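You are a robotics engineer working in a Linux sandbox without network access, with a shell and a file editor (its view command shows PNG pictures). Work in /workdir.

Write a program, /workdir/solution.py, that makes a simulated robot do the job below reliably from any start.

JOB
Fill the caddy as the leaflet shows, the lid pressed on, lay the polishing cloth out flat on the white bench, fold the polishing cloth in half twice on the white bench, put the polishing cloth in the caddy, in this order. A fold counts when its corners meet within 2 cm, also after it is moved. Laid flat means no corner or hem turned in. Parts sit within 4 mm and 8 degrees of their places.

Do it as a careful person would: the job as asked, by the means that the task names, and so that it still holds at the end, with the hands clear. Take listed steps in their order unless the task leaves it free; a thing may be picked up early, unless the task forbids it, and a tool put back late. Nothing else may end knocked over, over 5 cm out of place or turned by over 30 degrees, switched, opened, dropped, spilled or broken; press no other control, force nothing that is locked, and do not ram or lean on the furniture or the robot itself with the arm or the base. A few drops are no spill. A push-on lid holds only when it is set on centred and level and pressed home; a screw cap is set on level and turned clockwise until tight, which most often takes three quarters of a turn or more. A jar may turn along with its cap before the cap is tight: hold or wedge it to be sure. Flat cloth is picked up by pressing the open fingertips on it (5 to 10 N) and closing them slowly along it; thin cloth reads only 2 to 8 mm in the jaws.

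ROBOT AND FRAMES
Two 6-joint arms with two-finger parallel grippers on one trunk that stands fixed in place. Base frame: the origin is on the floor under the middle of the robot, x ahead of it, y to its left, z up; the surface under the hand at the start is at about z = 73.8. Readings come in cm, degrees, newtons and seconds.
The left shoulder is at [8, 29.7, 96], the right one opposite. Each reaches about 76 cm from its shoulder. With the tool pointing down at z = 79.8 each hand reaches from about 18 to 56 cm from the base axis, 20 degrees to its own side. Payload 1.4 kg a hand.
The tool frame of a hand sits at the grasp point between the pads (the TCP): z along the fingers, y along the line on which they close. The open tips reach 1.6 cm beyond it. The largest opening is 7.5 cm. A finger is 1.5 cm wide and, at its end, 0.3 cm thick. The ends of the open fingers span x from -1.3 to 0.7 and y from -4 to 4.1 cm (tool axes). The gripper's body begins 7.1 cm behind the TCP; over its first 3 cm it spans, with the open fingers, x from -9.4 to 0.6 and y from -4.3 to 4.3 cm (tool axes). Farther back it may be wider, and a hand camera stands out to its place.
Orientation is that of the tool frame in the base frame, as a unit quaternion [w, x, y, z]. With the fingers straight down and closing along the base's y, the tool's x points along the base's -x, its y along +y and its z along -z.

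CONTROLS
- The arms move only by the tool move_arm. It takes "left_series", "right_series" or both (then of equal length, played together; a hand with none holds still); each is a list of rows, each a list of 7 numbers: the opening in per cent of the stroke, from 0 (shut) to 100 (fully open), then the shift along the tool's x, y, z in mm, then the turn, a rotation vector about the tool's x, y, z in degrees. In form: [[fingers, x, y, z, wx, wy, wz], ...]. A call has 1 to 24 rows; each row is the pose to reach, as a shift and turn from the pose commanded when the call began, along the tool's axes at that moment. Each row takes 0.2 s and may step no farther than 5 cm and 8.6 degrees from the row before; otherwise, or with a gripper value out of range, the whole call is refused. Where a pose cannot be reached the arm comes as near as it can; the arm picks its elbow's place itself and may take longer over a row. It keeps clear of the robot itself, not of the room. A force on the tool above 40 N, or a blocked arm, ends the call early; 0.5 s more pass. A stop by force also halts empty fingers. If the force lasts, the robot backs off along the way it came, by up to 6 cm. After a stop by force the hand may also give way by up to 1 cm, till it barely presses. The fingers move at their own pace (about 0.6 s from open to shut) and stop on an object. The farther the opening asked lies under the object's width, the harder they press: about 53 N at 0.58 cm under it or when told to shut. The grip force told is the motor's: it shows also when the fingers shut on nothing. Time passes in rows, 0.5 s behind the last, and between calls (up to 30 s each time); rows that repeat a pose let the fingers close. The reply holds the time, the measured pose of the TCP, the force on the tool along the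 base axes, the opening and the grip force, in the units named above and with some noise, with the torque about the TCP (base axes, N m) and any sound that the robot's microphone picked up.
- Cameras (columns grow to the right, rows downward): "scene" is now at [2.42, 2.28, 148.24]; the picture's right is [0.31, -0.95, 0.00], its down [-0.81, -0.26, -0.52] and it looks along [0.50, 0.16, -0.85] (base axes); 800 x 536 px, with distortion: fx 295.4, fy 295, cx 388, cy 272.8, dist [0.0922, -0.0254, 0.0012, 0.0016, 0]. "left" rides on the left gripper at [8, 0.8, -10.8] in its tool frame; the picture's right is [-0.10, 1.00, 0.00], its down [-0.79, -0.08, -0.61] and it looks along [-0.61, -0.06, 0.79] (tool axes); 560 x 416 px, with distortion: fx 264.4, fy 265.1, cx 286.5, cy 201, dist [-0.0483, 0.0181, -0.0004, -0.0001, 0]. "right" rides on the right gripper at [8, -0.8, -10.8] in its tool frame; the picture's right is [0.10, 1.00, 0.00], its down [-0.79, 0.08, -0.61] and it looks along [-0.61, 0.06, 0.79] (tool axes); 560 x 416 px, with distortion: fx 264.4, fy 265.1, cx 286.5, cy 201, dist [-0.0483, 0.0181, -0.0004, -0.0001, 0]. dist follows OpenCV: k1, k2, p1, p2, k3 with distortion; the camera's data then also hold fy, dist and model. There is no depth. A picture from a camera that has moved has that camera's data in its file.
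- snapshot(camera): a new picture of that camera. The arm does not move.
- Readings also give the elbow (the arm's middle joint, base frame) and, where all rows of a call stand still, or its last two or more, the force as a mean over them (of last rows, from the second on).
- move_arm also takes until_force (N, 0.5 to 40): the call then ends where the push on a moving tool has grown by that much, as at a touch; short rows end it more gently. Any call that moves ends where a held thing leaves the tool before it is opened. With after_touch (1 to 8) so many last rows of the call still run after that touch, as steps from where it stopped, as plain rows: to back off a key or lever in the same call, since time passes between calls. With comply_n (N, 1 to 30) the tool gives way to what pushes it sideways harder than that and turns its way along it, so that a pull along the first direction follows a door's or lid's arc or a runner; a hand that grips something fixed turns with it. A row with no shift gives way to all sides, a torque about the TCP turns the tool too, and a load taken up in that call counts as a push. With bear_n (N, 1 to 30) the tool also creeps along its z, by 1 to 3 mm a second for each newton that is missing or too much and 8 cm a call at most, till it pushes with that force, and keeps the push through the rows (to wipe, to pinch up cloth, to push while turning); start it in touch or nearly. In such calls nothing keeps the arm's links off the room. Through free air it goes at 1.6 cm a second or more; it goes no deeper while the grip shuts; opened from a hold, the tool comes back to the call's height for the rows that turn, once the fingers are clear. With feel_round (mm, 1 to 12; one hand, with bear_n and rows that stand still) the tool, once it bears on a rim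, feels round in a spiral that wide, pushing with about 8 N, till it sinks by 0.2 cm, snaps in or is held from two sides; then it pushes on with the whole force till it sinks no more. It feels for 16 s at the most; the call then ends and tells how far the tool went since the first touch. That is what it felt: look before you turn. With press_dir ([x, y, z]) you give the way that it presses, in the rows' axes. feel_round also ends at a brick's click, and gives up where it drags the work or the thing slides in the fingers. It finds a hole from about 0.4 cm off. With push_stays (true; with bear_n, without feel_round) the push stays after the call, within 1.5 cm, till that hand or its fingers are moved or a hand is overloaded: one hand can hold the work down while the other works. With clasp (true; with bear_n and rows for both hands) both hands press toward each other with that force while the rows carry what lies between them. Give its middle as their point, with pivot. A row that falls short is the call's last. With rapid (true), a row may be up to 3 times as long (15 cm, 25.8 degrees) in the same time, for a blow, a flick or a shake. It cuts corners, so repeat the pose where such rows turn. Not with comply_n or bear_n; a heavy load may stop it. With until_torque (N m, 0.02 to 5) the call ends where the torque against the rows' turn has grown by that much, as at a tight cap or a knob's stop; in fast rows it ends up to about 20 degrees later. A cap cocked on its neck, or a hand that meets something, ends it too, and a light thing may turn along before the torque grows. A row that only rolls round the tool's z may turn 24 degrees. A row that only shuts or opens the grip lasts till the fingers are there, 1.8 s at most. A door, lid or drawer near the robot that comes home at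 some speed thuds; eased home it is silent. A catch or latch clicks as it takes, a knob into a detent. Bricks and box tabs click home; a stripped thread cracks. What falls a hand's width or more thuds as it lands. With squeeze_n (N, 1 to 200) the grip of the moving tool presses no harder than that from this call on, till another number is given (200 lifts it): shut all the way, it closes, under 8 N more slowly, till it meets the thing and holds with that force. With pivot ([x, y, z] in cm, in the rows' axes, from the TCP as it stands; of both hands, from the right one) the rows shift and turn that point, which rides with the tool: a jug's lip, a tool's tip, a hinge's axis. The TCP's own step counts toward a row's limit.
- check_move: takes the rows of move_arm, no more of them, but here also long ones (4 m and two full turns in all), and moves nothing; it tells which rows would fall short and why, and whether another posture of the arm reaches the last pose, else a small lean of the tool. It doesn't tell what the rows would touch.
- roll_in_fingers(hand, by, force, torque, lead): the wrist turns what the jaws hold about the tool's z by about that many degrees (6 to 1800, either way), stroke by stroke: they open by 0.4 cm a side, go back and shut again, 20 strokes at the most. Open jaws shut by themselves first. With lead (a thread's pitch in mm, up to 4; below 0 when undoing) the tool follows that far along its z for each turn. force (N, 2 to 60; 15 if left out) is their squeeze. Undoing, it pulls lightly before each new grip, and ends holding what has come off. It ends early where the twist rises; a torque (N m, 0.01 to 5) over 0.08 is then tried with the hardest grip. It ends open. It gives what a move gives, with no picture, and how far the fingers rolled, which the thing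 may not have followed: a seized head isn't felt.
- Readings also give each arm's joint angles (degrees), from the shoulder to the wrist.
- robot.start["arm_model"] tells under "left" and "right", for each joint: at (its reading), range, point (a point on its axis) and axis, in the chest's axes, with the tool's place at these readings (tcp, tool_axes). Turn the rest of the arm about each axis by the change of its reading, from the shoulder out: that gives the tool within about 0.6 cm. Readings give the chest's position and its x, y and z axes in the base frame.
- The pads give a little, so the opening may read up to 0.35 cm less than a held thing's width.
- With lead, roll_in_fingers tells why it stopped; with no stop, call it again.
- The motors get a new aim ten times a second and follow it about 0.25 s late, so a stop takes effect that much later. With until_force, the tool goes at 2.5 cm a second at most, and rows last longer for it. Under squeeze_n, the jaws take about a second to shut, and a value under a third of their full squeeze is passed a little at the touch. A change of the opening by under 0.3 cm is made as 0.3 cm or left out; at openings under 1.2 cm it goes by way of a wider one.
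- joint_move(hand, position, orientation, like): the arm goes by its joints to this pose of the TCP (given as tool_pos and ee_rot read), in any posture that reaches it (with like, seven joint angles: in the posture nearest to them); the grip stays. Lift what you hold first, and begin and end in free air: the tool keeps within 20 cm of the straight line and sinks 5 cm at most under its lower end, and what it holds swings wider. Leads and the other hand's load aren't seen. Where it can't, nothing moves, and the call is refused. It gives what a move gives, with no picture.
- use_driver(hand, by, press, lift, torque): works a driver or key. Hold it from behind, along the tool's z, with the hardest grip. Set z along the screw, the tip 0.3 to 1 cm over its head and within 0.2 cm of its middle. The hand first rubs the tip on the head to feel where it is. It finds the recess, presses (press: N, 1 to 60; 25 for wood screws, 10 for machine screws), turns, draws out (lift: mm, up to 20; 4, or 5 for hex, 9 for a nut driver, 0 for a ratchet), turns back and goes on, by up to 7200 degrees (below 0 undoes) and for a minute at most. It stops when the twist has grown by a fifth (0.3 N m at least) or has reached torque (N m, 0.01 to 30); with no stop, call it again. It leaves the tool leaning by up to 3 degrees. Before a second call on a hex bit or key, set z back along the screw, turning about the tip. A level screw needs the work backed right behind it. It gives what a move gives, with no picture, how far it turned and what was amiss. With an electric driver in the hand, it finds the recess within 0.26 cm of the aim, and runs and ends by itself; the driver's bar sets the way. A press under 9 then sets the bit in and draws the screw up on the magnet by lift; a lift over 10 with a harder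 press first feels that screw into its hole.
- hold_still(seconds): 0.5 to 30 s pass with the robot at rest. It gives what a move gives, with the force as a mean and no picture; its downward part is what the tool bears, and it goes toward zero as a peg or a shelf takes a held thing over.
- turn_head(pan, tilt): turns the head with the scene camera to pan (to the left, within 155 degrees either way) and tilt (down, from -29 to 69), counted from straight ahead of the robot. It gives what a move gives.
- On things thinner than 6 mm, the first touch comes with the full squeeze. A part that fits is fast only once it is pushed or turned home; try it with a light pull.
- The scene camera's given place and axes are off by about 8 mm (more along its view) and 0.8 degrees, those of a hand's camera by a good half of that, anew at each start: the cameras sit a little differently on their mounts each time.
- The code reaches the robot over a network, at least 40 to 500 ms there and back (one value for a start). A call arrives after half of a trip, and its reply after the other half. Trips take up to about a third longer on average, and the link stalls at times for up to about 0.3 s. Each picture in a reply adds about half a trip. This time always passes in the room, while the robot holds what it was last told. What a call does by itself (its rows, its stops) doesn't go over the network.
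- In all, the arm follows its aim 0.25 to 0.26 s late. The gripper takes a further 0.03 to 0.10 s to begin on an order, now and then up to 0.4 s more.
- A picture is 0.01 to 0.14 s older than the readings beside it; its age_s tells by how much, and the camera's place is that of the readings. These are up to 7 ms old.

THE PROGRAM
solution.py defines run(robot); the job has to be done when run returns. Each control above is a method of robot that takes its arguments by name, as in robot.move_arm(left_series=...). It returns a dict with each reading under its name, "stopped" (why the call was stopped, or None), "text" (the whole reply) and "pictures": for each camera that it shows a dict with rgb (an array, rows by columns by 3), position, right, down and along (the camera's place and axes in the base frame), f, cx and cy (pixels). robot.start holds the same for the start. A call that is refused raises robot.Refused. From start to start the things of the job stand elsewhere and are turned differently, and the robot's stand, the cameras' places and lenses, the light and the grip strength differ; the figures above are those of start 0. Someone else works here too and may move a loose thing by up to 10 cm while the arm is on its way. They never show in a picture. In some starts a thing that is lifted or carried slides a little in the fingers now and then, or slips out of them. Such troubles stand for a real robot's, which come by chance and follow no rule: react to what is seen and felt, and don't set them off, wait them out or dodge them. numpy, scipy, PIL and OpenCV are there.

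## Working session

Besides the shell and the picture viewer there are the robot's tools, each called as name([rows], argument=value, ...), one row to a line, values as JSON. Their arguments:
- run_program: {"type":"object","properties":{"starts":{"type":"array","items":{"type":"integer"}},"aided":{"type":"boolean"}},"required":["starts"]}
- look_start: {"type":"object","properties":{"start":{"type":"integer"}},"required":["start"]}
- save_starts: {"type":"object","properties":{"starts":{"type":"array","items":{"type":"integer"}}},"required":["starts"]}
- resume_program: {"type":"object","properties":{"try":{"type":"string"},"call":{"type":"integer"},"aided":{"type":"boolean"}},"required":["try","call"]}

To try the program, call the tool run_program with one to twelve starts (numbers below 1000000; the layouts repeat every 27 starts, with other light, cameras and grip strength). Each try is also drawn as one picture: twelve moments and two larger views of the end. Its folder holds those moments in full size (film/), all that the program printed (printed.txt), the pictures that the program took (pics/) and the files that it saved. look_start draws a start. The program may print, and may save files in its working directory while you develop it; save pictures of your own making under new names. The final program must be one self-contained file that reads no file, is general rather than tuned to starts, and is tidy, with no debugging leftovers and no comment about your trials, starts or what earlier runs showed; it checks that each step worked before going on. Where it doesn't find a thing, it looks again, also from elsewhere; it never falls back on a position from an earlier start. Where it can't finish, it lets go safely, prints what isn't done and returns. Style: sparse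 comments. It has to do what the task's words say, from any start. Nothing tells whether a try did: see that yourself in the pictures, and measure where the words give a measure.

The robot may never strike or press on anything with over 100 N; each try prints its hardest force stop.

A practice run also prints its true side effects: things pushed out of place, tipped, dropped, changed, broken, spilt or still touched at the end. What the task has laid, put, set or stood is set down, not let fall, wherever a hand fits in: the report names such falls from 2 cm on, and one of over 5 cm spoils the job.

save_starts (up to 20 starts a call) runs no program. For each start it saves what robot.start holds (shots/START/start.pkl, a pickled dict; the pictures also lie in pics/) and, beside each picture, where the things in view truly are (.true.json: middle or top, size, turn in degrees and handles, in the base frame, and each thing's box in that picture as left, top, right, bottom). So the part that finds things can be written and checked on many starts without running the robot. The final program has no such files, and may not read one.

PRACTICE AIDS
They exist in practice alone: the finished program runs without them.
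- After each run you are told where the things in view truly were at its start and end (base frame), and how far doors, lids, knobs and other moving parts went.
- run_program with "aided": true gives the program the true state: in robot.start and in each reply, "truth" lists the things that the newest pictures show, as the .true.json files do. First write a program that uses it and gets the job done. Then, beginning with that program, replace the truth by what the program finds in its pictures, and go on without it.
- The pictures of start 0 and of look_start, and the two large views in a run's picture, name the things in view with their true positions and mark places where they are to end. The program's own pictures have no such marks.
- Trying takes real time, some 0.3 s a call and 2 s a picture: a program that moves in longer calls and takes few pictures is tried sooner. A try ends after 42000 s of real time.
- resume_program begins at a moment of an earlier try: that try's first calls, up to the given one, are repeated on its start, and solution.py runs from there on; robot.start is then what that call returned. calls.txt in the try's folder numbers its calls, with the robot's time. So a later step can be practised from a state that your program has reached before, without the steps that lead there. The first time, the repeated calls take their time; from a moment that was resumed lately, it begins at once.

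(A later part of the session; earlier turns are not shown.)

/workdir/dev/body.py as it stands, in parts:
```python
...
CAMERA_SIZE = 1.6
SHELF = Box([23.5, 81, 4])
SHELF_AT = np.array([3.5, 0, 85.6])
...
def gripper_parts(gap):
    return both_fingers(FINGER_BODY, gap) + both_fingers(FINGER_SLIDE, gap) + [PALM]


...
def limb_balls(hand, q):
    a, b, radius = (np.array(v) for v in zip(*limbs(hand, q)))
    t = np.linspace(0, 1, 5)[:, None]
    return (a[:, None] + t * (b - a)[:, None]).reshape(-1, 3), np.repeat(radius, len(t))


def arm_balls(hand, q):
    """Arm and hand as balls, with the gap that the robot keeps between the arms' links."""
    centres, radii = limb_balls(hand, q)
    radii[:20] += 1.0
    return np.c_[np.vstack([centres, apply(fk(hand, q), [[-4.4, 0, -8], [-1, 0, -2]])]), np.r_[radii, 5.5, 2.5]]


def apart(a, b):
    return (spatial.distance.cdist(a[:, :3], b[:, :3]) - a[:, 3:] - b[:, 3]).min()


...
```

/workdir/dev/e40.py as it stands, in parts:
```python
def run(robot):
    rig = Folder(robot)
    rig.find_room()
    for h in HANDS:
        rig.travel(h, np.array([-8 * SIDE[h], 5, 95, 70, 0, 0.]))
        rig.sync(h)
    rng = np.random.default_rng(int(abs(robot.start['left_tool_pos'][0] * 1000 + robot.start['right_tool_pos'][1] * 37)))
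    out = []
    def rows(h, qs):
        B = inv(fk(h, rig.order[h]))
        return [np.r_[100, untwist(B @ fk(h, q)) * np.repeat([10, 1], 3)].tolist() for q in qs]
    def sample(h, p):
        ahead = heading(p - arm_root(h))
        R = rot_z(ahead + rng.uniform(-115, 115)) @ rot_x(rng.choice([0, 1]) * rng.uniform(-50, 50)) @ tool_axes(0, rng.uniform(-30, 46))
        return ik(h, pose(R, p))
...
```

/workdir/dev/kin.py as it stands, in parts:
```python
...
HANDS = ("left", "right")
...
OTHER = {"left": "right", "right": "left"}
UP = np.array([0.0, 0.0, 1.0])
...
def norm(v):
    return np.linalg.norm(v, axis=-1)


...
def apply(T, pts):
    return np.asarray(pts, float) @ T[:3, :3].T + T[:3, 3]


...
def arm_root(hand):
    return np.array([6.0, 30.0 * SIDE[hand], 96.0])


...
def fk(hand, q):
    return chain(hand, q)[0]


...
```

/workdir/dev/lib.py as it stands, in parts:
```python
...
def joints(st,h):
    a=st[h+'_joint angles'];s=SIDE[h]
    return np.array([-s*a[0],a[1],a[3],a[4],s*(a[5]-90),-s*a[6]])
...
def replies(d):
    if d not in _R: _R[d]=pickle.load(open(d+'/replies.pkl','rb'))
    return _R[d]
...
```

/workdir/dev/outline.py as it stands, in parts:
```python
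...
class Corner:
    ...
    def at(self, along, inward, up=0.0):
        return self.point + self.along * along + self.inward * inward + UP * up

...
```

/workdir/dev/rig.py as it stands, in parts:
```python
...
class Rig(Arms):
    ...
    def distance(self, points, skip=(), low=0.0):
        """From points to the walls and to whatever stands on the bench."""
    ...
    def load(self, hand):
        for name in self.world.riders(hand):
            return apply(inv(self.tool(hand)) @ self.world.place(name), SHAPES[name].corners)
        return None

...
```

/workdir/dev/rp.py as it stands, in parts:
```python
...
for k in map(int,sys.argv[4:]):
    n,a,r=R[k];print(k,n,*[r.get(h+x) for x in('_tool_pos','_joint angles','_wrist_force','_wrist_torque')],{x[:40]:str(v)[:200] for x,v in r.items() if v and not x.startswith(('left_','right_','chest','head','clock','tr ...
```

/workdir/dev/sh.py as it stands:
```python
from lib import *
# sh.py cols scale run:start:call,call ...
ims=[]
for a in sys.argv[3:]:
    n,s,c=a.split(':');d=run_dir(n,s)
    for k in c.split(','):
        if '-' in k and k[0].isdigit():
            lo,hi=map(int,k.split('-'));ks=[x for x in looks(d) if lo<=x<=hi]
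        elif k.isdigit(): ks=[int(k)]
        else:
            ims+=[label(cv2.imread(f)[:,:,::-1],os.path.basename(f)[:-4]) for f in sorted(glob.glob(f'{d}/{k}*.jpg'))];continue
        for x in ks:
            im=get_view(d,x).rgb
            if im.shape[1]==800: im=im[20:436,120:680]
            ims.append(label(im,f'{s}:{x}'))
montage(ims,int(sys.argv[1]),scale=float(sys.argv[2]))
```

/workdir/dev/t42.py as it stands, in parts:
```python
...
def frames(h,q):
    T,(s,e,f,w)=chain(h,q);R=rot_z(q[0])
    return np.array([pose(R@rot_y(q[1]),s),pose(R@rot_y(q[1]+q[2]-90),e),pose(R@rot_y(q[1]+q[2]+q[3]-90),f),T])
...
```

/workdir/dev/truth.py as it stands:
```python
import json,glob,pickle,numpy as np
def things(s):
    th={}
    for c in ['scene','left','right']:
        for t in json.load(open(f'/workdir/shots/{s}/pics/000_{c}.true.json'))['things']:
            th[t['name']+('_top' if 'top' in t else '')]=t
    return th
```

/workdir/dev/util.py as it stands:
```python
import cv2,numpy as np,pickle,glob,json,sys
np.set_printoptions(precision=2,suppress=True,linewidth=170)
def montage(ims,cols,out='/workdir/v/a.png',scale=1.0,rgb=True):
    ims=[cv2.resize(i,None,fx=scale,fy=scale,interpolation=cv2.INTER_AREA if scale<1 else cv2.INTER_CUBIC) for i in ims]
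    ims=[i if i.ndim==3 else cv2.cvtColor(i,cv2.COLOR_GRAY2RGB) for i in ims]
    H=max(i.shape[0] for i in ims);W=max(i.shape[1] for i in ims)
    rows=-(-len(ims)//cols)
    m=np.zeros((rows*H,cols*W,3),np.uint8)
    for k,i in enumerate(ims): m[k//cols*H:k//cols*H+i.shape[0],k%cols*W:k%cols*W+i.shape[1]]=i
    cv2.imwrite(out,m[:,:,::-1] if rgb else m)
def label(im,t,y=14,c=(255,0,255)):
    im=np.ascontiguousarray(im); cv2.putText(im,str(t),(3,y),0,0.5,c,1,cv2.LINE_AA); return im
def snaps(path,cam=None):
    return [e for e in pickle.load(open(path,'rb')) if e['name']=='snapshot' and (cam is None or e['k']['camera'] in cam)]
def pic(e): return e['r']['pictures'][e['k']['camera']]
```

```bash
cd /workdir/dev; cat > t44.py <<'E'
from t42 import *
import re
A=sum([pickle.load(open(f,'rb')) for f in glob.glob('/workdir/runs/115_*/cm.pkl')],[])
F=[];Y=[]
for w,r in A:
    if min(np.abs(w[h][0]-w[h][-1]).max() for h in HANDS)<1e-6: continue
    ks={}
    for h in HANDS:
        t=r.get(h+' hand would fall short','');ks[h]=int(re.search(r'\(row (\d+):',t).group(1))-1 if t else 20
    k=min(ks.values())
    for h in HANDS:
        for kk,y in ((k-1,-1),(k,1))[:1+(ks[h]==k<20)]:
            F.append([frames(g,w[g][kk]) for g in (h,OTHER[h])]);Y.append(y)
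F=np.array(F);Y=np.array(Y,float);print(F.shape)
IA=[(0,0,0,26,0)]+[(1,x,0,z,0) for x,z in ((8,6),(16,6),(24,6))]+[(2,x,y,z,0) for x,y,z in ((3,0,8),(7,0,6),(7,0,-3))]+[(3,x,y,z,0) for x,y,z in ((-4,0,-14),(-9,4,-8),(-9,-4,-8),(0,4,-8),(0,-4,-8),(0,4,0),(0,-4,0),(8,0,-11),(8,0,-16))]
IB=[(0,0,0,24,4)]+[(1,x,0,z,4) for x,z in ((4,3),(10,5),(17,6),(24,6))]+[(2,x,y,z,4) for x,y,z in ((6,0,5),(7,0,0))]+[(3,x,y,z,4) for x,y,z in ((-4,0,-12),(-4,0,-7),(-1,0,-2),(8,0,-12))]
x0=np.array([b[1:] for b in IA+IB],float);na=len(IA)
FA=F[:,0][:,[b[0] for b in IA]];FB=F[:,1][:,[b[0] for b in IB]];G=np.concatenate([FA,FB],1);R=np.ascontiguousarray(G[...,:3,:3]);t=G[...,:3,3]
def dist(x):
    P=np.einsum('nbij,bj->nbi',R,x[:,:3])+t
    V=P[:,:na,None]-P[:,None,na:];n=norm(V);return n-x[:na,3,None]-x[na:,3],V/n[...,None]
def f(v,s,w):
    x=v.reshape(-1,4);D,U=dist(x);m=D.min((1,2),keepdims=True);E=np.exp(-(D-m)/s);Z=E.sum((1,2),keepdims=True);d=(m-s*np.log(Z))[:,0,0];W=E/Z
    z=Y*d/w;loss=np.logaddexp(0,z).sum();W=W*(Y/w/(1+np.exp(-z)))[:,None,None]
    g=np.zeros_like(x);g[:,3]=-np.r_[W.sum((0,2)),W.sum((0,1))];WU=W[...,None]*U
    g[:,:3]=np.einsum('nbi,nbij->bj',np.concatenate([WU.sum(2),-WU.sum(1)],1),R)
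    return loss+.05*((x-x0)**2).sum(),(g+.1*(x-x0)).ravel()
v=x0.ravel()
for s,w in ((.3,.6),(.1,.3)):
    v=optimize.minimize(f,v,(s,w),jac=True,method='L-BFGS-B',options=dict(maxiter=120)).x
    d=dist(v.reshape(-1,4))[0].min((1,2));print('free',np.percentile(d[Y<0],[0,1,5]),'blocked',np.percentile(d[Y>0],[50,95,99,100]))
D=dist(v.reshape(-1,4))[0][Y>0];i,j=np.unravel_index(D.reshape(len(D),-1).argmin(1),D.shape[1:])
print(np.c_[[b[0] for b in IA+IB],v.reshape(-1,4),np.r_[np.bincount(i,minlength=na),np.bincount(j,minlength=len(IB))]])
E
time python t44.py
```

```text
(7166, 2, 4, 4, 4)
free [-3.4 -1.2 -0.4] blocked [0.8 2.9 4.1 6.7]
free [-3.2 -1.4 -0.6] blocked [0.5 2.6 3.9 6.4]
[[  0.    4.4  -4.4  24.8   1.   18. ]
 [  1.   10.   -2.    4.3   0.9  33. ]
 [  1.   22.7   0.    5.7  -0.4 142. ]
 [  1.   29.1   0.3   6.6  -0.7 154. ]
 [  2.    4.5  -0.1  11.8  -0.6 232. ]
 [  2.   10.6   0.8   6.4  -0.6 139. ]
 [  2.    7.6  -0.7  -2.8  -0.8 110. ]
 [  3.   -6.3   1.2 -14.   -0.6 125. ]
 [  3.   -9.9   9.9 -11.6  -0.5  70. ]
 [  3.  -11.8  -8.5  -8.7  -0.9  54. ]
 [  3.   -3.3   7.5  -6.   -1.1  31. ]
 [  3.   -2.1  -6.9  -5.6  -1.9   6. ]
 [  3.   -5.1   0.    0.1  -2.    6. ]
 [  3.   -4.9  -3.3  -1.6  -2.   15. ]
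 [  3.    5.   -2.3 -10.9  -0.9  40. ]
 [  3.    8.1  -0.7 -17.8  -0.3  73. ]
 [  0.    5.8  -3.   21.6   2.7   4. ]
 [  1.    7.5   1.8  -3.9   2.6   8. ]
 [  1.    8.9   1.3   3.3   4.5   9. ]
 [  1.   14.1  -2.8   9.7   2.9   4. ]
 [  1.   26.3   2.9  10.9   2.5  81. ]
 [  2.    5.5   0.5  12.9   3.5 669. ]
 [  2.    4.9   0.6   3.6   2.6 121. ]
 [  3.   -2.9  -0.2 -13.8   1.9  55. ]
 [  3.  -12.7   2.7  -5.2   3.  111. ]
 [  3.   -3.3  -1.   -1.7   3.2  48. ]
 [  3.    9.    0.4 -10.4   3.5 138. ]]
real	0m27.693s
user	0m49.827s
sys	0m1.425s
```

```bash
cd /workdir/runs/115_start0; ls film | tail -4; python -c "
import cv2,glob
F=sorted(glob.glob('film/*'));im=cv2.imread(F[-1]);print(im.shape)
cv2.imwrite('/workdir/v/a.png',im)"
```

```text
08_102s.png
09_119s.png
10_132s.png
11_147s.png
(400, 640, 3)
```

View /workdir/v/a.png

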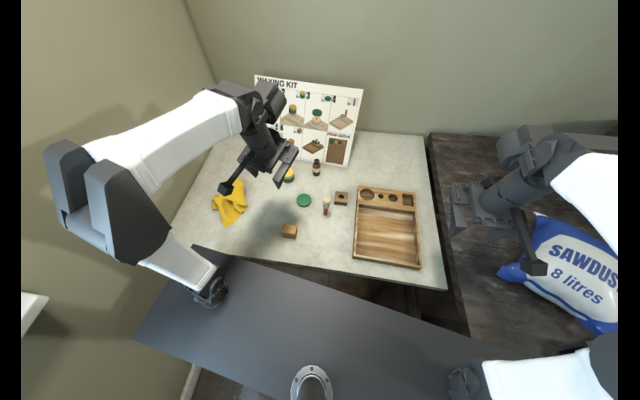

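```bash
cd /workdir/dev; cat > t45.py <<'E'
from t42 import *
Q=np.array([q for q,y in body]);Y=np.array([y for q,y in body])
N=np.r_[np.repeat(['upper','elbow','fore','wrist','motor','stalk','cam'],5)]
local=np.vstack(gripper_parts(7.5));G={}
for q,y in body:
    b,r=limb_balls('left',q);P=np.vstack([b,apply(fk('left',q),local)]);r=np.r_[r,np.zeros(len(local))]
    size=r[15:]+np.where(r[15:]==CAMERA_SIZE,4,1.5)
    D=np.array([SHELF.distance(P[15:]-SHELF_AT)-size,norm(P[15:]-arm_root('left')+UP*2)-6-size,norm(P[15:,:2]-[-2,0])-r[15:]-6])
    i,j=np.unravel_index(D.argmin(),D.shape);j+=15
    G.setdefault(('shelf','root','trunk')[i]+'-'+(N[j] if j<35 else 'palm' if local[j-35,2]<-6 else 'fing'),[[],[]])[y].append(D.min())
for p,(f,b) in sorted(G.items(),key=lambda x:-len(x[1][0]))[:18]: print(p,len(f),len(b),'free',np.percentile(f,[1,50]) if f else '', 'blocked',np.percentile(b,[5,25,50,75,95,100]) if b else '')
E
python t45.py
```

```text
shelf-cam 1016 777 free [-6.9 -2.8] blocked [-6.1 -4.3 -3.2 -2.1  0.2  1.7]
shelf-palm 432 418 free [-2.4 -0. ] blocked [-1.5 -0.9 -0.6 -0.3  0.8  3.3]
shelf-wrist 199 185 free [-5.1 -2. ] blocked [-4.8 -3.1 -1.6 -0.2  1.3  2.1]
shelf-fing 84 70 free [-3.5 -1.6] blocked [-3.4 -2.3 -1.7 -1.1  0.5  1.6]
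root-cam 11 8 free [-4.3 -2.8] blocked [-4.6 -4.4 -3.9 -3.1 -1.8 -1.5]
trunk-wrist 4 0 free [-6.1 -4.3] blocked 
root-fing 3 3 free [-1.7 -1.4] blocked [-2.2 -2.1 -2.  -1.4 -0.9 -0.8]
trunk-cam 2 0 free [-5.7 -5.3] blocked 
root-palm 1 1 free [-0.9 -0.9] blocked [-1.5 -1.5 -1.5 -1.5 -1.5 -1.5]
```

```bash
cd /workdir/dev; cat > t46.py <<'E'
from t42 import *
init=[(1,0,0,0,3),(1,9,0,5,2.5),(1,17,0,6,2),(1,24,2,6,2),(2,3,0,9,2),(2,8,0,9,2),(2,6,0,3,2),(2,6,0,-1,2),(3,-4.4,0,-15,2),(3,-10,4,-8,1),(3,0,4,-8,1),(3,-2,4,-1,1),(3,8,0,-11,1.5),(3,9,0,-16,1.5),(3,3,0,-13,1)]
x0=np.array([b[1:] for b in init],float);idx=np.r_[np.arange(len(init)),np.flatnonzero(x0[:,1])];S=np.ones((len(idx),4));S[len(init):,1]=-1;S[x0[idx,1]==0,1]=0
L=np.array([b[0] for b in init])[idx]
F=np.array([[frames(h,v) for h,v in zip(HANDS,q)] for q,y in arm])[:,:,L];Y=np.array([y for q,y in arm])*2-1.
R=np.ascontiguousarray(F[...,:3,:3]);t=F[...,:3,3]
FB=np.array([frames('left',q) for q,y in body])[:,L];YB=np.array([y for q,y in body])*2-1.;RB=np.ascontiguousarray(FB[...,:3,:3]);tB=FB[...,:3,3]
def dist(x):
    P=np.einsum('nhbij,bj->nhbi',R,x[:,:3])+t
    V=P[:,0,:,None]-P[:,1,None];n=norm(V);return n-x[:,3,None]-x[:,3],V/n[...,None]
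def dbody(x,m):
    P=np.einsum('nbij,bj->nbi',RB,x[:,:3])+tB-SHELF_AT;E=np.sign(P)*np.maximum(np.abs(P)-[11.75,40.5,2],1e-6);n=norm(E);return n-x[:,3]-m,E/n[...,None]
def soft(D,Y,s,w):
    D2=D.reshape(len(D),-1);m=D2.min(1,keepdims=True);E=np.exp(-(D2-m)/s);Z=E.sum(1,keepdims=True);z=Y*(m-s*np.log(Z))[:,0]/w
    return np.logaddexp(0,z).sum(),(E/Z*(Y/w/(1+np.exp(-z)))[:,None]).reshape(D.shape)
SHELF_AT=SHELF_AT+0
def f(v,s,w,ka,kb):
    p=v[:-1].reshape(-1,4);x=p[idx]*S;g=np.zeros_like(x);la=0
    if ka:
        D,U=dist(x);la,W=soft(D,Y,s,w);g[:,3]=-W.sum((0,1))-W.sum((0,2));WU=W[...,None]*U
        g[:,:3]=np.einsum('nbi,nbij->bj',WU.sum(2),R[:,0])-np.einsum('nbi,nbij->bj',WU.sum(1),R[:,1])
    D,U=dbody(x,v[-1]);lb,W=soft(D,YB,s,w);W*=kb;g[:,3]-=W.sum(0);g[:,:3]+=np.einsum('nbi,nbij->bj',W[...,None]*U,RB)
    G=np.zeros_like(p);np.add.at(G,idx,g*S)
    return la+kb*lb+.05*((p-x0)**2).sum(),np.r_[(G+.1*(p-x0)).ravel(),-W.sum()]
for ka,kb in ((0,1),(1,0),(1,1)):
  v=np.r_[x0.ravel(),0]
  for s,w in ((.3,.6),(.1,.3)):
    v=optimize.minimize(f,v,(s,w,ka,kb),jac=True,method='L-BFGS-B',options=dict(maxiter=100)).x
  x=v[:-1].reshape(-1,4)[idx]*S
  for d,y in ((dist(x)[0].min((1,2)),Y),(dbody(x,v[-1])[0].min(1),YB)): print('free',np.percentile(d[y<0],[0,1,5]),'blocked',np.percentile(d[y>0],[50,95,99,100]))
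  print(np.c_[L[:len(init)],v[:-1].reshape(-1,4)].round(1).tolist(),v[-1].round(1))
E
time python t46.py
```

```text
free [-5.4 -4.5 -3.8] blocked [-0.4  1.4  3.3  5. ]
free [-2.  -1.2 -0.6] blocked [-0.3  0.8  1.6  7.8]
[[1.0, -0.0, 0.0, 0.0, 3.0], [1.0, 9.0, 0.0, 5.0, 2.5], [1.0, 17.0, 0.0, 6.0, 2.0], [1.0, 24.5, 1.6, 6.4, 2.3], [2.0, 3.0, 0.0, 9.0, 2.0], [2.0, 8.0, 0.0, 9.0, 2.0], [2.0, 5.2, 0.0, 2.4, 3.3], [2.0, 6.0, 0.0, 0.5, 1.7], [3.0, -5.6, 0.0, -14.0, 1.9], [3.0, -7.4, 3.8, -7.8, 2.8], [3.0, -0.7, 4.0, -6.7, 2.6], [3.0, 0.0, 4.0, -0.1, 0.3], [3.0, 8.8, 0.0, -13.8, 0.7], [3.0, 6.5, 0.0, -15.0, 0.8], [3.0, 3.8, 0.0, -11.7, -0.6]] 1.2
free [-2.2 -1.3 -0.7] blocked [0.3 1.8 2.5 3.9]
free [-1.5 -1.5 -1.5] blocked [0.1 4.4 5.8 7.6]
[[1.0, 2.8, 0.0, -2.3, 2.7], [1.0, 7.7, 0.0, 4.9, 3.2], [1.0, 18.5, 0.0, 7.2, 1.4], [1.0, 25.1, 4.2, 9.6, 0.6], [2.0, 2.5, 0.0, 11.6, 1.3], [2.0, 7.7, 0.0, 12.5, 1.3], [2.0, 5.8, 0.0, 4.8, 1.1], [2.0, 5.0, 0.0, -2.8, 0.8], [3.0, -5.5, 0.0, -16.9, 0.7], [3.0, -13.7, 5.4, -7.9, 1.1], [3.0, -3.9, 2.6, -8.2, 0.1], [3.0, -1.9, 5.7, -0.4, 0.8], [3.0, 11.7, 0.0, -13.5, 1.5], [3.0, 8.9, 0.0, -17.3, 1.1], [3.0, 3.4, 0.0, -14.4, 0.3]] 0.0
free [-2.6 -1.3 -0.7] blocked [0.3 2.1 3.3 4.9]
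free [-2.1 -1.3 -0.6] blocked [-0.3  1.   2.1  7.6]
[[1.0, 6.6, 0.0, -6.3, 2.3], [1.0, 8.2, 0.0, 4.9, 3.2], [1.0, 19.3, 0.0, 3.4, 0.5], [1.0, 26.6, 3.9, 9.6, 0.5], [2.0, 3.8, 0.0, 11.7, 1.4], [2.0, 9.1, 0.0, 12.1, 1.4], [2.0, 7.2, 0.0, 4.4, 1.0], [2.0, 1.6, 0.0, -1.1, 1.2], [3.0, -7.6, 0.0, -13.2, 0.7], [3.0, -8.4, 5.3, -7.9, 0.8], [3.0, 0.4, 5.3, -7.3, 0.6], [3.0, -0.5, 3.1, -1.6, 1.1], [3.0, 8.2, 0.0, -14.0, 0.8], [3.0, 4.2, 0.0, -16.0, 0.5], [3.0, -2.3, 0.0, -14.3, 0.7]] 1.6
real	0m51.039s
user	1m23.057s
sys	0m4.553s
```

```bash
cd /workdir/dev; cat > t47.py <<'E'
from t42 import *
ev,ok=pickle.load(open('ev.pkl','rb'))
B1=[[1.0, 2.8, 0.0, -2.3, 2.7], [1.0, 7.7, 0.0, 4.9, 3.2], [1.0, 18.5, 0.0, 7.2, 1.4], [1.0, 25.1, 4.2, 9.6, 0.6], [2.0, 2.5, 0.0, 11.6, 1.3], [2.0, 7.7, 0.0, 12.5, 1.3], [2.0, 5.8, 0.0, 4.8, 1.1], [2.0, 5.0, 0.0, -2.8, 0.8], [3.0, -5.5, 0.0, -16.9, 0.7], [3.0, -13.7, 5.4, -7.9, 1.1], [3.0, -3.9, 2.6, -8.2, 0.1], [3.0, -1.9, 5.7, -0.4, 0.8], [3.0, 11.7, 0.0, -13.5, 1.5], [3.0, 8.9, 0.0, -17.3, 1.1], [3.0, 3.4, 0.0, -14.4, 0.3]]
B2=[[1.0, -0.0, 0.0, 0.0, 3.0], [1.0, 9.0, 0.0, 5.0, 2.5], [1.0, 17.0, 0.0, 6.0, 2.0], [1.0, 24.5, 1.6, 6.4, 2.3], [2.0, 3.0, 0.0, 7.0, 2.5], [2.0, 8.0, 0.0, 7.0, 2.5], [2.0, 5.2, 0.0, 2.4, 3.3], [2.0, 6.0, 0.0, 0.5, 1.7], [3.0, -5.6, 0.0, -14.0, 1.9], [3.0, -7.4, 3.8, -7.8, 2.8], [3.0, -0.7, 4.0, -6.7, 2.6], [3.0, 0.0, 4.0, -0.1, 0.3], [3.0, 8.8, 0.0, -13.8, 0.7], [3.0, 6.5, 0.0, -15.0, 0.8]]
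def mk(B):
    B=np.array(B);B=np.vstack([B,B[B[:,2]>0]*[1,1,-1,1,1]]);L=B[:,0].astype(int)
    def f(h,q):
        F=frames(h,q)[L];return np.c_[np.einsum('bij,bj->bi',F[:,:3,:3],B[:,1:4])+F[:,:3,3],B[:,4]]
    return f
near=[q for q in ok[::3] if apart(*(arm_balls(h,q[h]) for h in HANDS))<5]
for f in (arm_balls,mk(B1),mk(B2)):
    d=lambda q:apart(*(f(h,q[h]) for h in HANDS))
    G={}
    for r,n,h,b,q in ev:
        if 'meet the other arm' in b: G.setdefault(r,[]).append(d(q))
    print('blocked',np.sort([np.median(v) for v in G.values()]));print('ok',len(near),np.percentile([d(q) for q in near],[0,1,5,10,25]))
    dd=np.array([apart(*(f(h,v) for h,v in zip(HANDS,q))) for q,y in arm]);y=np.array([y for q,y in arm]);print('cm free',np.percentile(dd[y==0],[0,1,5,50]),'blocked',np.percentile(dd[y>0],[5,50,95,99,100]))
E
time python t47.py
```

```text
blocked [-3.  -1.1 -0.2 -0.2 -0.1  0.5  1.2  1.2  1.2  1.3  1.3  1.4  1.4  1.5  1.5  1.7  2.3  2.8  2.8  3.3  3.4  3.5  3.7  3.8  4.   4.   4.1  5.7]
ok 633 [-3.  -1.4  0.8  1.6  2.9]
cm free [-5.8 -4.9 -4.7 -2.5] blocked [-3.7 -0.3  2.5  4.4  6.2]
blocked [-2.  -1.7 -1.7 -1.6 -1.1 -0.8 -0.5 -0.5  0.   0.1  0.3  0.8  0.9  1.   1.1  1.2  1.7  1.9  1.9  2.   2.2  2.6  3.   3.   3.4  3.5  3.5  3.6]
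ok 633 [-2.3 -1.5 -0.8 -0.2  0.6]
cm free [-2.2 -1.2 -0.7  0.7] blocked [-1.   0.3  1.8  2.5  3.9]
blocked [-0.9  0.   0.4  0.6  1.   1.2  1.5  1.5  1.8  2.   2.3  2.4  2.6  2.9  3.   3.1  3.2  3.2  3.3  3.5  3.5  4.4  4.5  4.5  4.6  4.7  5.3  6.6]
ok 633 [-2.4 -0.3  0.3  0.8  2.2]
cm free [-5.6 -4.5 -3.9 -1. ] blocked [-2.8 -0.   1.8  3.6  5. ]
real	0m7.088s
user	0m7.222s
sys	0m0.036s
```

```bash
cd /workdir/dev; cat cdbg.py | cut -c1-260; cat c7.py; cat ll lg; grep -v "follow\|route\|obs \|touch" ../runs/114_start62/log.txt | cut -c1-210 | head -60
```

```text
def _DL(rig, p):
    a = apply(inv(rig.bench), p); return np.round(np.stack([a[..., 0] + BENCH_HALF[0], BENCH_HALF[1] - a[..., 1], a[..., 2]], -1), 1)
def _corners(rig):
    c = _D.truth.get('polishing cloth')
    if not c or 'own_corners' not in c: return None
    return np.array(c['own_corners']) + apply(rig.world.place('caddy'), UP * 1.5) - _D.truth['caddy']['centre']
def _meet(P):
    if P is None: return ''
    D = spatial.distance.cdist(P, P)
    return 'MEET %s all %.1f xy %.1f' % (np.round(min([D[0, 1], D[2, 3]], [D[0, 3], D[1, 2]], key=max), 1), D.max(), spatial.distance.pdist(P[:, :2]).max())
def dbg_flaw(o, *m): o.measures = m
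def dbg_cloth(rig, o, sides):
    v = _D.view; S = 6
    d, l = np.meshgrid(np.arange(47, -3, -1 / S), np.arange(-1, 64, 1 / S), indexing='ij')
    im = sample(v.rgb, v.project(apply(rig.bench, np.stack([d - BENCH_HALF[0], BENCH_HALF[1] - l, 0 * d], -1))))
    def px(p): a = _DL(rig, v.at_height(v.project(p), rig.world.level)); return np.array([int((a[1] + 1) * S), int((47 - a[0]) * S)])
    for t in o.vertices(): cv2.putText(im, '%.0f' % (100 * t.square), tuple(px(t.point - t.inward * 2) + [-8, 4]), 0, 0.45, (255, 0, 0), 1)
    P = _corners(rig); f = o.flaw(sides)
    for k, p in enumerate(P if P is not None else []):
        cv2.circle(im, tuple(px(p)), 2, (0, 0, 255), -1); cv2.putText(im, str(k), tuple(px(p) + [3, -3]), 0, 0.4, (0, 0, 255), 1)
    dbg('image', rig, 'top', im)
    say('CLOTH', len(sides), 'area %.2f' % (o.area / CLOTH_SIDE ** 2), 'flaw', float(f), *[np.round(m, 1) for m in o.measures if f < 3], *(('open', _D.truth['polishing cloth']['lies_open'], np.round(P[:, 2] - rig.world.level, 1) if f < 3 else '', _meet(P) if s
    if f < 1.5 or not getattr(_D, 'once', 0): _D.once = 1; dbg('stage', rig, 's%d' % _D.calls); _D.notes.pop()
    _D.notes.append('%s%.0f' % ('aFG'[len(sides)], 100 * o.area / CLOTH_SIDE ** 2))
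    _D.n = getattr(_D, 'n', 0) + 1
    if _D.n > globals().get('MAXN', 99) or (globals().get('STRICT') and sides and f > 1): raise KeyError('enough')
def dbg_close(rig, v, o): o.view = v
def dbg_corner(rig, o, c, f):
    im = sample(o.view.rgb, o.view.project(plane_grid(o.plane, o.half, o.CELL)))
    def px(p): return tuple(np.round((apply(inv(o.plane), p)[:2] + o.half) / o.CELL).astype(int)[::-1].tolist())
    cv2.circle(im, px(c.point), 2, (255, 0, 0), -1)
    for leg in (f.along, f.inward) if f else []: cv2.line(im, px(f.point), px(f.point + 6 * leg), (0, 0, 255), 1)
    P = _corners(rig); b = ''; A = np.array([c.along, c.inward, UP])
    if P is not None and f:
        low = P[P[:, 2] < rig.world.level + 2.5]; b = (f.point - low[np.argmin(norm((low - f.point) * LEVEL))]) if len(low) else np.zeros(3)
        _D.bias = {**getattr(_D, 'bias', {}), o.view.hand: b * LEVEL * (norm(b * LEVEL) < 2)}; b = np.round(A @ b, 1)
    say('  corner', f and np.round(A @ (f.point - c.point), 1)[:2], 'seen-true', b)
    cv2.imwrite('k%03d.jpg' % _D.calls, im[::-1, ::-1, ::-1])
def dbg_hold(rig, value, cost, hold): say('  hold', float(value), float(cost), *['%s %s %.2f' % (h[0], _DL(rig, t.point)[:2], getattr(t, 'square', 9)) for h, t in hold.items()])
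def _ways(rig, ways): return ['%s %s>%s roll %.0f>%.0f tilt %d bank %d lean %s' % (h[0], *[_DL(rig, s[:3])[:2].round().astype(int) for s in w[[0, -1]]], *[s[3] - heading(s[:3] - arm_root(h)) for s in w[[0, -1]]], w[0, 4], w[-1, 5], rig.reach(h, w[-1])[1]) for 
def dbg_lay(rig, cost, ways): say('  lay', float(cost), *_ways(rig, ways))
def dbg_half(rig, S): _D.half = {h: '%.1f/%.0f' % (rig.gap(h), rig.state[h + '_finger_force']) for h in S}
def dbg_pinch(rig, S): say('  pinch', *['%s %s %.2f %s' % (h[0], _D.half[h], rig.gap(h), s[3:].round()) for h, s in S.items()], getattr(_D, 'level', ''))
def _fmt(v): return '[' + ' '.join('%.1f' % x for x in v) + ']'
def dbg_end(rig):
    rig.look(); say('END', _meet(_corners(rig))); _D.notes.append(_meet(_corners(rig)))
def dbg_tell(rig, tag, hand, c):
    if not globals().get('DOWN'): return
    v = rig.look(hand); cv2.imwrite('m%03d.jpg' % _D.calls, v.rgb[40:380, 95:475, ::-1]); P = _corners(rig); A = np.array([c.along, c.inward, UP]); o = rig.grounded(c.point)
    if P is not None: say('T', hand[0], tag, '%.2f' % rig.gap(hand), 'tip', _fmt(A @ (rig.tips(hand) - o)), 'b %d l' % rig.stance[hand][5], rig.reach(hand, rig.stance[hand])[1], *['%d' % k + _fmt(A @ (p - o)) for k, p in enumerate(P) if norm((p - c.point) * LE
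def dbg_site(rig, cost, T): say('SITE', float(cost), T[:2, 3].round(), round(heading(T[:3, 0])))
def _plan(p):
    if not p: return ''
    if isinstance(p[0], list): return ' '.join('%s t%d' % (g.hand[0], g.tilt) for g, c, m in p[0]) + ' tow %d' % p[1]
    return '%s t%d a%.0f at %s in %d pin t%d' % (p[0].hand[0], p[0].tilt, p[0].aside, p[1].point[:2].astype(int), heading(p[1].inward), p[3][4])
def dbg_fold(rig, cost, p): say('FOLD', float(cost), _plan(p) if cost < 1e9 else '')
def dbg_lack(rig, lack):
    P = _corners(rig); say('  lack', lack, *(['D %.1f/%.1f z' % (norm((P[0] - P[2])[:2]), norm((P[1] - P[3])[:2])), _fmt(P[:, 2] - rig.world.level), np.argmin(norm(P - rig.tips(_D.view.hand)))] if P is not None else []))

def run(robot):
    rig = restore(Folder, robot); sides = rig.sides
    for _ in range(6):
        outline = rig.see_cloth()
        if sides and outline.flaw(sides) > 2.5: break
        try:
            if len(sides) == 2:
                if rig.stow(outline): break
            elif sides: rig.fold_again(outline)
            else: rig.fold_once(outline)
        except Slip as slip:
            dbg("slip", rig, slip); rig.put_down()
    rig.park(); dbg("end", rig)
MAXN = 7; DOWN = 1; LIMIT = 1500
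#!/bin/bash
d=$(ls -d /workdir/runs/* | tail -1); grep -v 'follow\|route\| obs \|s touch\|STAGE' $d/log.txt | cut -c1-${1:-190}
rm -f /workdir/v/a.png; n=$(basename $d); python sh.py ${2:-6} ${3:-0.9} ${n%%_*}:${n##*start}:m 2>/dev/null
#!/bin/bash
# lg run start from to [exclude]
d=$(ls -d /workdir/runs/$(printf %03d $1)_start$2* | head -1)
awk -v a=$3 -v b=$4 '$1+0>=a&&$1+0<=b' $d/log.txt | grep -v "${5:-zzzz}" | cut -c1-${6:-130} | tr -s ' '
3 444s CLOTH 0 area 0.99 flaw 0.37 [-0.3 -0.5  0.  -0.4] 1.10 0.30 open 0.97 [0.8 0.1 0.3 1.6] 
3 444s STAGE s3
3 444s FOLD 2.97 l t12 r t24 tow 12
6 454s   corner [-0.3  0.2] seen-true [-0.3  0.3  0. ]
11 465s T l under 6.96 tip [2.8 4.6 2.3] b 32 l 0 1[0.3 0.4 1.4] 
14 471s sweep left 15 0.18
15 471s   corner [ 0.1 -0.5] seen-true [ 0.  -0.4 -0.2]
20 481s T r under 7.04 tip [2.7 4.7 2.4] b -32 l 0 2[0.0 1.1 1.7] 
23 487s sweep right 15 0.20
26 493s   corner [ 0.9 -2.4] seen-true [ 0.4 -1.1 -0.7]
27 493s   corner [ 0. -0.] seen-true [-0.4 -0.4 -1.5]
29 496s   corner [0.  0.3] seen-true [ 0.4 -0.8 -0.7]
30 496s   corner [-0.2 -0.5] seen-true [-0.6 -0.9 -1.5]
32 499s   corner [0.2 0.2] seen-true [ 0.6 -0.5 -0.7]
33 499s   corner [0.1 0.3] seen-true [-0.6 -0.5 -1.5]
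36 501s T l down 0.20 tip [2.5 1.7 2.3] b -3 l 0 0[-0.6 0.4 0.8] 1[0.1 1.9 3.4] 
39 506s T l off 6.36 tip [2.3 0.5 8.9] b 0 l 0 0[-0.7 0.3 0.2] 1[-0.2 1.0 0.6] MEET [0.9 1.9] all 29.7 xy 29.7
42 514s CLOTH 1 area 0.50 flaw 0.76 [-0.  -0.3  0.4  0.2] 1.10 0.30 open 0.50 [0.2 0.6 0.2 1.6] MEET [0.9 1.9] all 29.7 xy 29.7
42 514s STAGE s42
42 514s FOLD 1.66 l t12 a10 at [37 25] in -94 pin t24
45 523s   corner [ 0.4 -0. ] seen-true [-12.4  -0.   -0.1]
52 536s   corner [ 0.4 -0.1] seen-true [-13.1  -0.4  -0.5]
59 550s T l under 6.96 tip [10.0 4.5 2.7] b -42 l 0 0[14.1 0.4 0.4] 1[13.3 1.0 1.6] 
62 556s sweep left 15 0.28
65 559s T l lift 0.28 tip [10.3 2.4 2.8] b -42 l 0 0[14.4 0.9 3.4] 1[13.3 1.3 4.2] 
70 575s T l down 0.26 tip [9.7 2.6 2.1] b 4 l 0 0[14.2 3.0 3.5] 1[12.9 2.2 3.7] 2[12.4 -0.1 0.2] 3[13.7 1.1 1.2] 
73 579s T l off 6.32 tip [9.9 0.5 8.8] b 0 l 3 0[14.2 0.8 1.7] 1[12.9 -0.3 0.6] 2[12.4 -0.1 0.2] 3[14.0 1.2 0.9] MEET [0.9 0.7] all 2.5 xy 2.0
75 584s CLOTH 2 area 0.26 flaw 1.01 [0.4 1.3 0.4 0.1] 0.50 0.20 open 0.27 [1.7 0.6 0.2 0.9] MEET [0.9 0.7] all 2.5 xy 2.0
75 584s STAGE s75
75 584s FOLD inf 
75 584s   lay 1.52 l [18 45]>[18 45] roll 47>-47 tilt 0 bank 0 lean 0
85 610s CLOTH 2 area 0.26 flaw 0.89 [1.2 0.3 0.4 0.5] 1.10 0.20 open 0.26 [1.5 0.6 0.2 0.8] MEET [0.9 0.7] all 2.4 xy 2.2
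85 610s STAGE s85
85 610s FOLD 0.47 r t0 a0 at [37 -6] in 87 pin t46
92 624s   corner [-0.2  0.1] seen-true [-0.8  0.3 -1.3]
98 637s T r under 7.00 tip [4.4 4.1 3.1] b 45 l 0 0[0.7 0.7 3.4] 1[-0.4 1.9 2.1] 2[-0.2 2.3 1.1] 3[0.3 1.5 2.3] 
101 643s sweep right 15 0.48
104 645s T r lift 0.48 tip [2.8 3.0 2.8] b 45 l 0 0[1.8 0.7 5.5] 1[0.8 2.2 5.0] 2[0.5 2.9 4.1] 3[1.0 1.9 4.7] 
108 656s T r lift 0.48 tip [6.9 6.7 28.7] b 20 l 0 0[6.3 5.6 32.3] 1[5.1 7.0 31.7] 2[4.6 7.4 30.8] 3[5.2 6.6 31.5] 
115 677s T r down 0.48 tip [3.3 3.3 2.9] b 45 l 0 0[2.0 1.1 5.7] 1[1.0 2.7 5.2] 2[0.7 3.4 4.4] 3[1.2 2.4 4.9] 
118 681s T r off 3.98 tip [2.2 2.1 10.0] b 0 l 0 0[1.0 0.2 1.8] 1[-0.1 1.6 1.4] 2[-0.1 2.3 0.8] 3[0.3 0.6 1.4] MEET [0.9 0.9] all 2.5 xy 2.3
120 684s END MEET [0.9 0.9] all 2.5 xy 2.3
```

```bash
cd /workdir/runs; for d in 09[89]_* 10[0-3]_*; do echo $d; grep "T . down\|T . off\|T . under" $d/log.txt | cut -c1-150 | head -6; done; cd ../dev; python sh.py 6 1 114:62:k
```

```text
098_start62
099_start62
100_start62
101_start62
46 501s T l down 0.00 tip [3.4 2.4 2.2] b 0 l 0 
47 501s T r down 0.18 tip [3.5 2.4 2.3] b 0 l 0 2[0.5 2.1 4.0] 3[-4.8 1.2 1.6] 
52 506s T l off 6.48 tip [3.3 0.5 8.1] b 0 l 0 MEET [24.5  7.6] all 30.4 xy 30.4
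53 506s T r off 6.48 tip [3.2 0.5 7.9] b 0 l 0 2[2.5 -1.3 1.7] 3[-4.8 1.1 1.7] MEET [24.5  7.6] all 30.4 xy 30.4
102_start62
43 503s T l down 0.20 tip [2.8 2.4 2.4] b 0 l 0 0[-0.3 0.8 0.8] 1[0.6 2.7 4.0] 
44 503s T r down 0.20 tip [2.8 2.3 2.3] b 0 l 0 2[0.2 2.3 3.8] 3[0.7 0.4 1.6] 
49 508s T l off 6.48 tip [2.8 0.5 7.9] b 0 l 0 0[-0.3 0.7 0.1] 1[-0.1 1.4 0.5] MEET [0.9 0.7] all 29.1 xy 29.1
50 508s T r off 6.56 tip [2.7 0.5 7.8] b 0 l 0 2[-0.1 0.2 1.5] 3[0.6 0.2 1.4] MEET [0.9 0.7] all 29.1 xy 29.1
103_start62
29 556s T l down 0.28 tip [5.6 2.0 2.6] b 0 l 0 0[3.1 4.2 1.9] 1[1.9 2.1 4.9] 2[1.1 -0.3 0.3] 3[0.5 0.8 1.2] 
33 560s T l off 6.50 tip [6.2 0.3 7.9] b 0 l 1 0[1.1 -1.1 1.7] 1[1.9 -2.1 1.5] 2[1.1 -0.3 0.2] 3[0.1 0.8 0.8] MEET [1.3 1.7] all 3.5 xy 3.4
57 602s T r down 0.36 tip [7.6 2.5 2.9] b 23 l 0 0[2.8 2.2 4.1] 1[3.8 2.0 5.0] 2[3.4 2.1 2.5] 
61 607s T r off 6.48 tip [7.2 0.1 8.7] b 23 l 5 0[2.8 0.3 1.5] 1[4.4 -1.1 1.5] 2[3.6 0.9 0.7] MEET [ 2.1 19.9] all 22.0 xy 22.0
```

View /workdir/v/a.png

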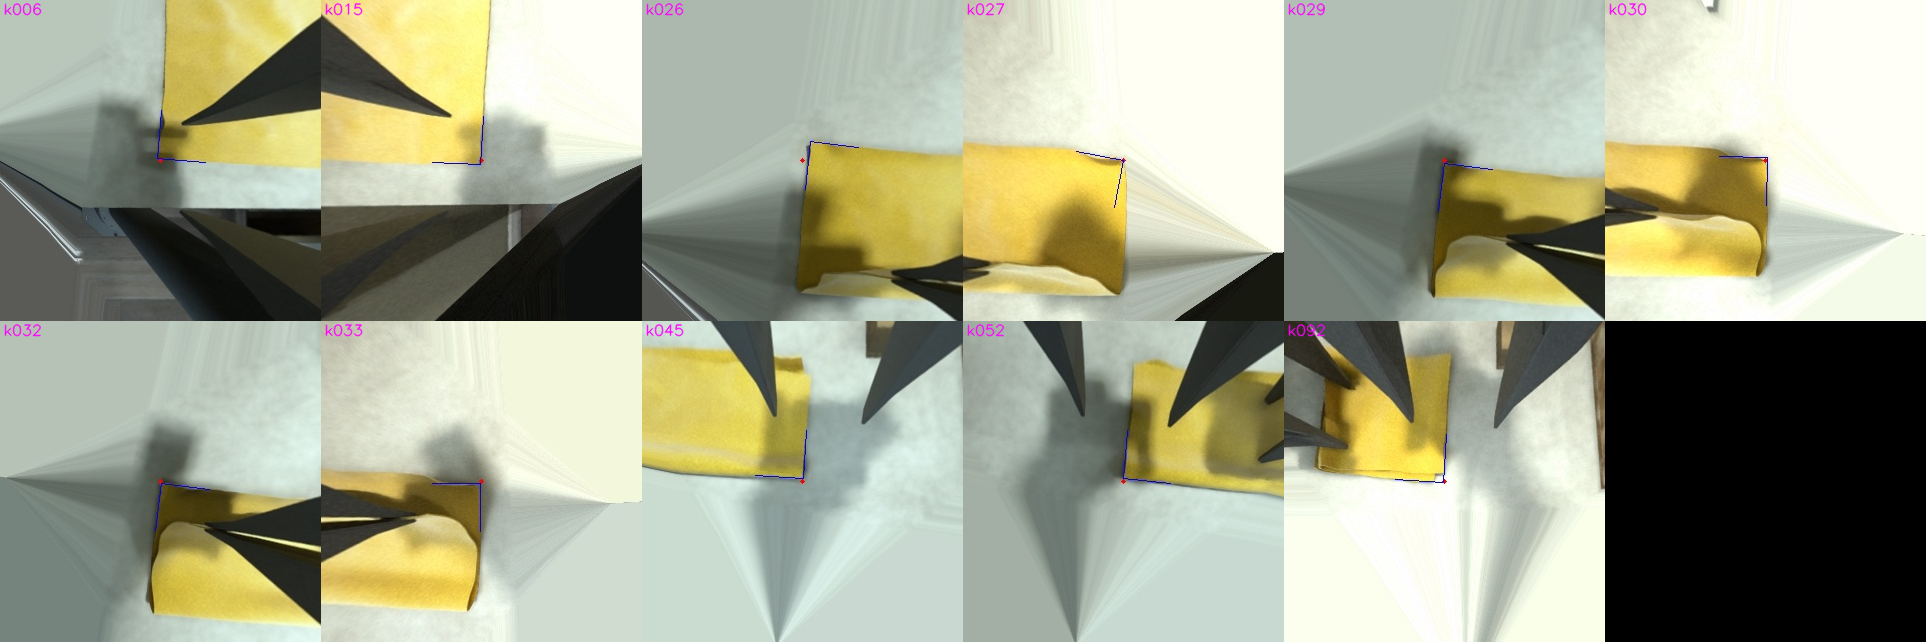

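```bash
cd /workdir/runs; for d in 097_start108 070_start63 070_start72; do echo $d; grep -A32 -m1 "press 4" $d/log.txt | grep "press\|!\|seated\|SLIP\|PLAN" | cut -c1-150 | head -14; done; cd ../dev; cat > t48.py <<'E'
from lib import *
np.set_printoptions(precision=1,suppress=True,linewidth=200)
for d in ('097_start108','070_start63'):
    d='/workdir/runs/'+d;R=replies(d)
    for l in open(d+'/log.txt'):
        if ' press ' in l:
            n=int(l.split()[0]);r=R[n][2];h=[k for k in R[n][1] if 'series' in k][0][:-7]
            print(l.split()[3],joints(r,h),r[h+'_tool_pos'],r[h+'_wrist_force'],r[h+'_wrist_torque'])
E
python t48.py
```

```text
097_start108
95 112s    press 4 [56.2  -3.78 80.34] 5.79 [-1.4, 0.0, 3.7]
96 113s    press 10 [56.18 -3.89 80.02] 5.79 [2.3, -1.4, 8.4]
97 114s    press 16 [56.28 -3.84 79.65] 5.78 [-0.7, 0.6, 16.0]
98 116s    press 22 [56.28 -3.66 79.23] 5.76 [-3.5, 1.7, 22.9]
99 117s    press 28 [56.11 -3.42 78.38] 5.74 [0.5, 0.8, 28.3]
106 127s    press 8 [56.86 -4.17 80.48] 0.00 [-3.0, 1.3, 7.9]
107 128s    press 16 [57.74 -4.78 79.82] 0.00 [3.1, -1.7, 12.0]
113 139s   align lid seated [ 0.11 -0.18  0.16  0.98 -0.71 20.01]
113 139s PLAN lid -1.41 right 24 90 -30 False
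115 144s SLIP the lid wasn't where it had been seen
070_start63
53 90s    press 4 [ 62.48 -40.01  80.68] 5.84 [-2.2, 0.8, 5.3]
54 91s    press 10 [ 62.53 -39.95  80.28] 5.86 [-2.7, 0.7, 11.7]
55 93s    press 16 [ 62.54 -39.91  79.94] 5.84 [-4.6, 0.8, 19.3]
56 94s    press 22 [ 62.22 -40.01  79.34] 5.84 [-6.8, 1.7, 25.0]
57 96s    press 28 [ 62.07 -39.86  78.76] 5.84 [-8.3, 1.5, 31.1]
64 107s    press 8 [ 62.67 -40.04  80.89] 0.00 [2.4, -0.5, 6.1]
65 108s    press 16 [ 62.94 -40.1   80.38] 0.00 [2.5, 0.3, 12.2]
66 110s    press 24 [ 63.31 -40.24  79.64] 0.00 [7.8, -1.0, 16.2]
72 121s   align lid seated [-0.    0.11  0.24 -1.53  1.78 60.  ]
72 121s PLAN lid -1.78 right 34 30 30 False
74 127s SLIP the lid wasn't where it had been seen
070_start72
76 101s    press 4 [ 72.93 -16.1   80.5 ] 5.74 [10.4, 2.2, 5.4]
77 103s    press 10 [ 72.97 -16.07  80.06] 5.74 [-13.2, -2.9, 11.8]
78 104s    press 16 [ 73.19 -16.15  79.52] 5.74 [-1.0, 0.6, 18.6]
79 105s    press 22 [ 72.96 -16.06  78.91] 5.74 [-1.9, 0.2, 24.2]
80 107s   ! {'stopped': 'stopped in row 3 (right hand): the arm was blocked; the commanded pose is now the measured one', 
80 107s    press 28 [ 73.99 -15.94  80.09] 5.74 [-22.4, -3.3, 7.7]
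87 119s    press 8 [ 72.69 -16.19  80.8 ] 0.00 [2.7, 0.7, 7.3]
88 120s    press 16 [ 73.29 -15.96  79.91] 0.00 [7.9, 1.3, 11.5]
92 125s   align lid seated [ -0.06   0.02  -0.09   0.65  -0.56 -20.  ]
92 125s PLAN lid -3.07 right 49 40 -10 False
95 128s SLIP the lid wasn't where it had been seen
4 [-32.4  65.8  47.3  36.6  -1.1  -4.2] [55.76, -2.29, 79.75] [-1.4, 0.0, 3.7] [0.02, 0.05, -0.02]
10 [-32.4  66.   47.7  35.7  -1.3  -4.2] [55.75, -2.41, 79.43] [2.3, -1.4, 8.4] [0.0, 0.15, -0.01]
16 [-32.4  66.1  48.6  34.5  -1.   -4.2] [55.85, -2.36, 79.05] [-0.7, 0.6, 16.0] [-0.15, -0.12, -0.01]
22 [-32.3  66.6  48.3  34.7  -0.8  -4.1] [55.85, -2.18, 78.63] [-3.5, 1.7, 22.9] [-0.08, -0.24, 0.05]
28 [-32.4  67.1  49.1  34.1  -0.3  -4.1] [55.67, -1.94, 77.79] [0.5, 0.8, 28.3] [-0.1, -0.44, 0.02]
8 [-32.6  62.9  54.8  27.3   0.1  -4.9] [56.52, -2.72, 79.77] [-3.0, 1.3, 7.9] [0.03, -0.06, 0.0]
16 [-32.7  64.3  54.9  23.2   0.5  -4.8] [57.45, -3.32, 79.04] [3.1, -1.7, 12.0] [-0.03, -0.12, -0.02]
4 [-10.2  47.2  92.1  -8.4  -1.1   0.7] [62.24, -40.37, 80.25] [-2.2, 0.8, 5.3] [-0.03, 0.12, -0.08]
10 [-10.2  47.7  92.3  -9.4  -0.9   0.9] [62.29, -40.31, 79.85] [-2.7, 0.7, 11.7] [0.24, 0.08, -0.02]
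16 [-10.1  48.   93.2 -11.2  -0.9   0.8] [62.31, -40.27, 79.5] [-4.6, 0.8, 19.3] [0.06, 0.0, 0.01]
22 [-10.3  48.4  94.  -12.1  -0.9   0.7] [61.98, -40.37, 78.9] [-6.8, 1.7, 25.0] [0.03, -0.07, 0.0]
28 [-10.1  48.9  94.3 -12.7  -0.9   0.7] [61.83, -40.21, 78.32] [-8.3, 1.5, 31.1] [0.01, -0.23, 0.06]
8 [-10.2  46.4  96.8 -17.   -1.    0.8] [62.46, -40.41, 80.43] [2.4, -0.5, 6.1] [0.04, 0.06, -0.04]
16 [-10.2  47.5  97.1 -19.7  -1.2   0.8] [62.73, -40.47, 79.91] [2.5, 0.3, 12.2] [0.01, -0.09, 0.01]
24 [-10.3  49.2  97.8 -23.9  -1.1   0.7] [63.11, -40.62, 79.15] [7.8, -1.0, 16.2] [0.01, -0.12, -0.03]
```

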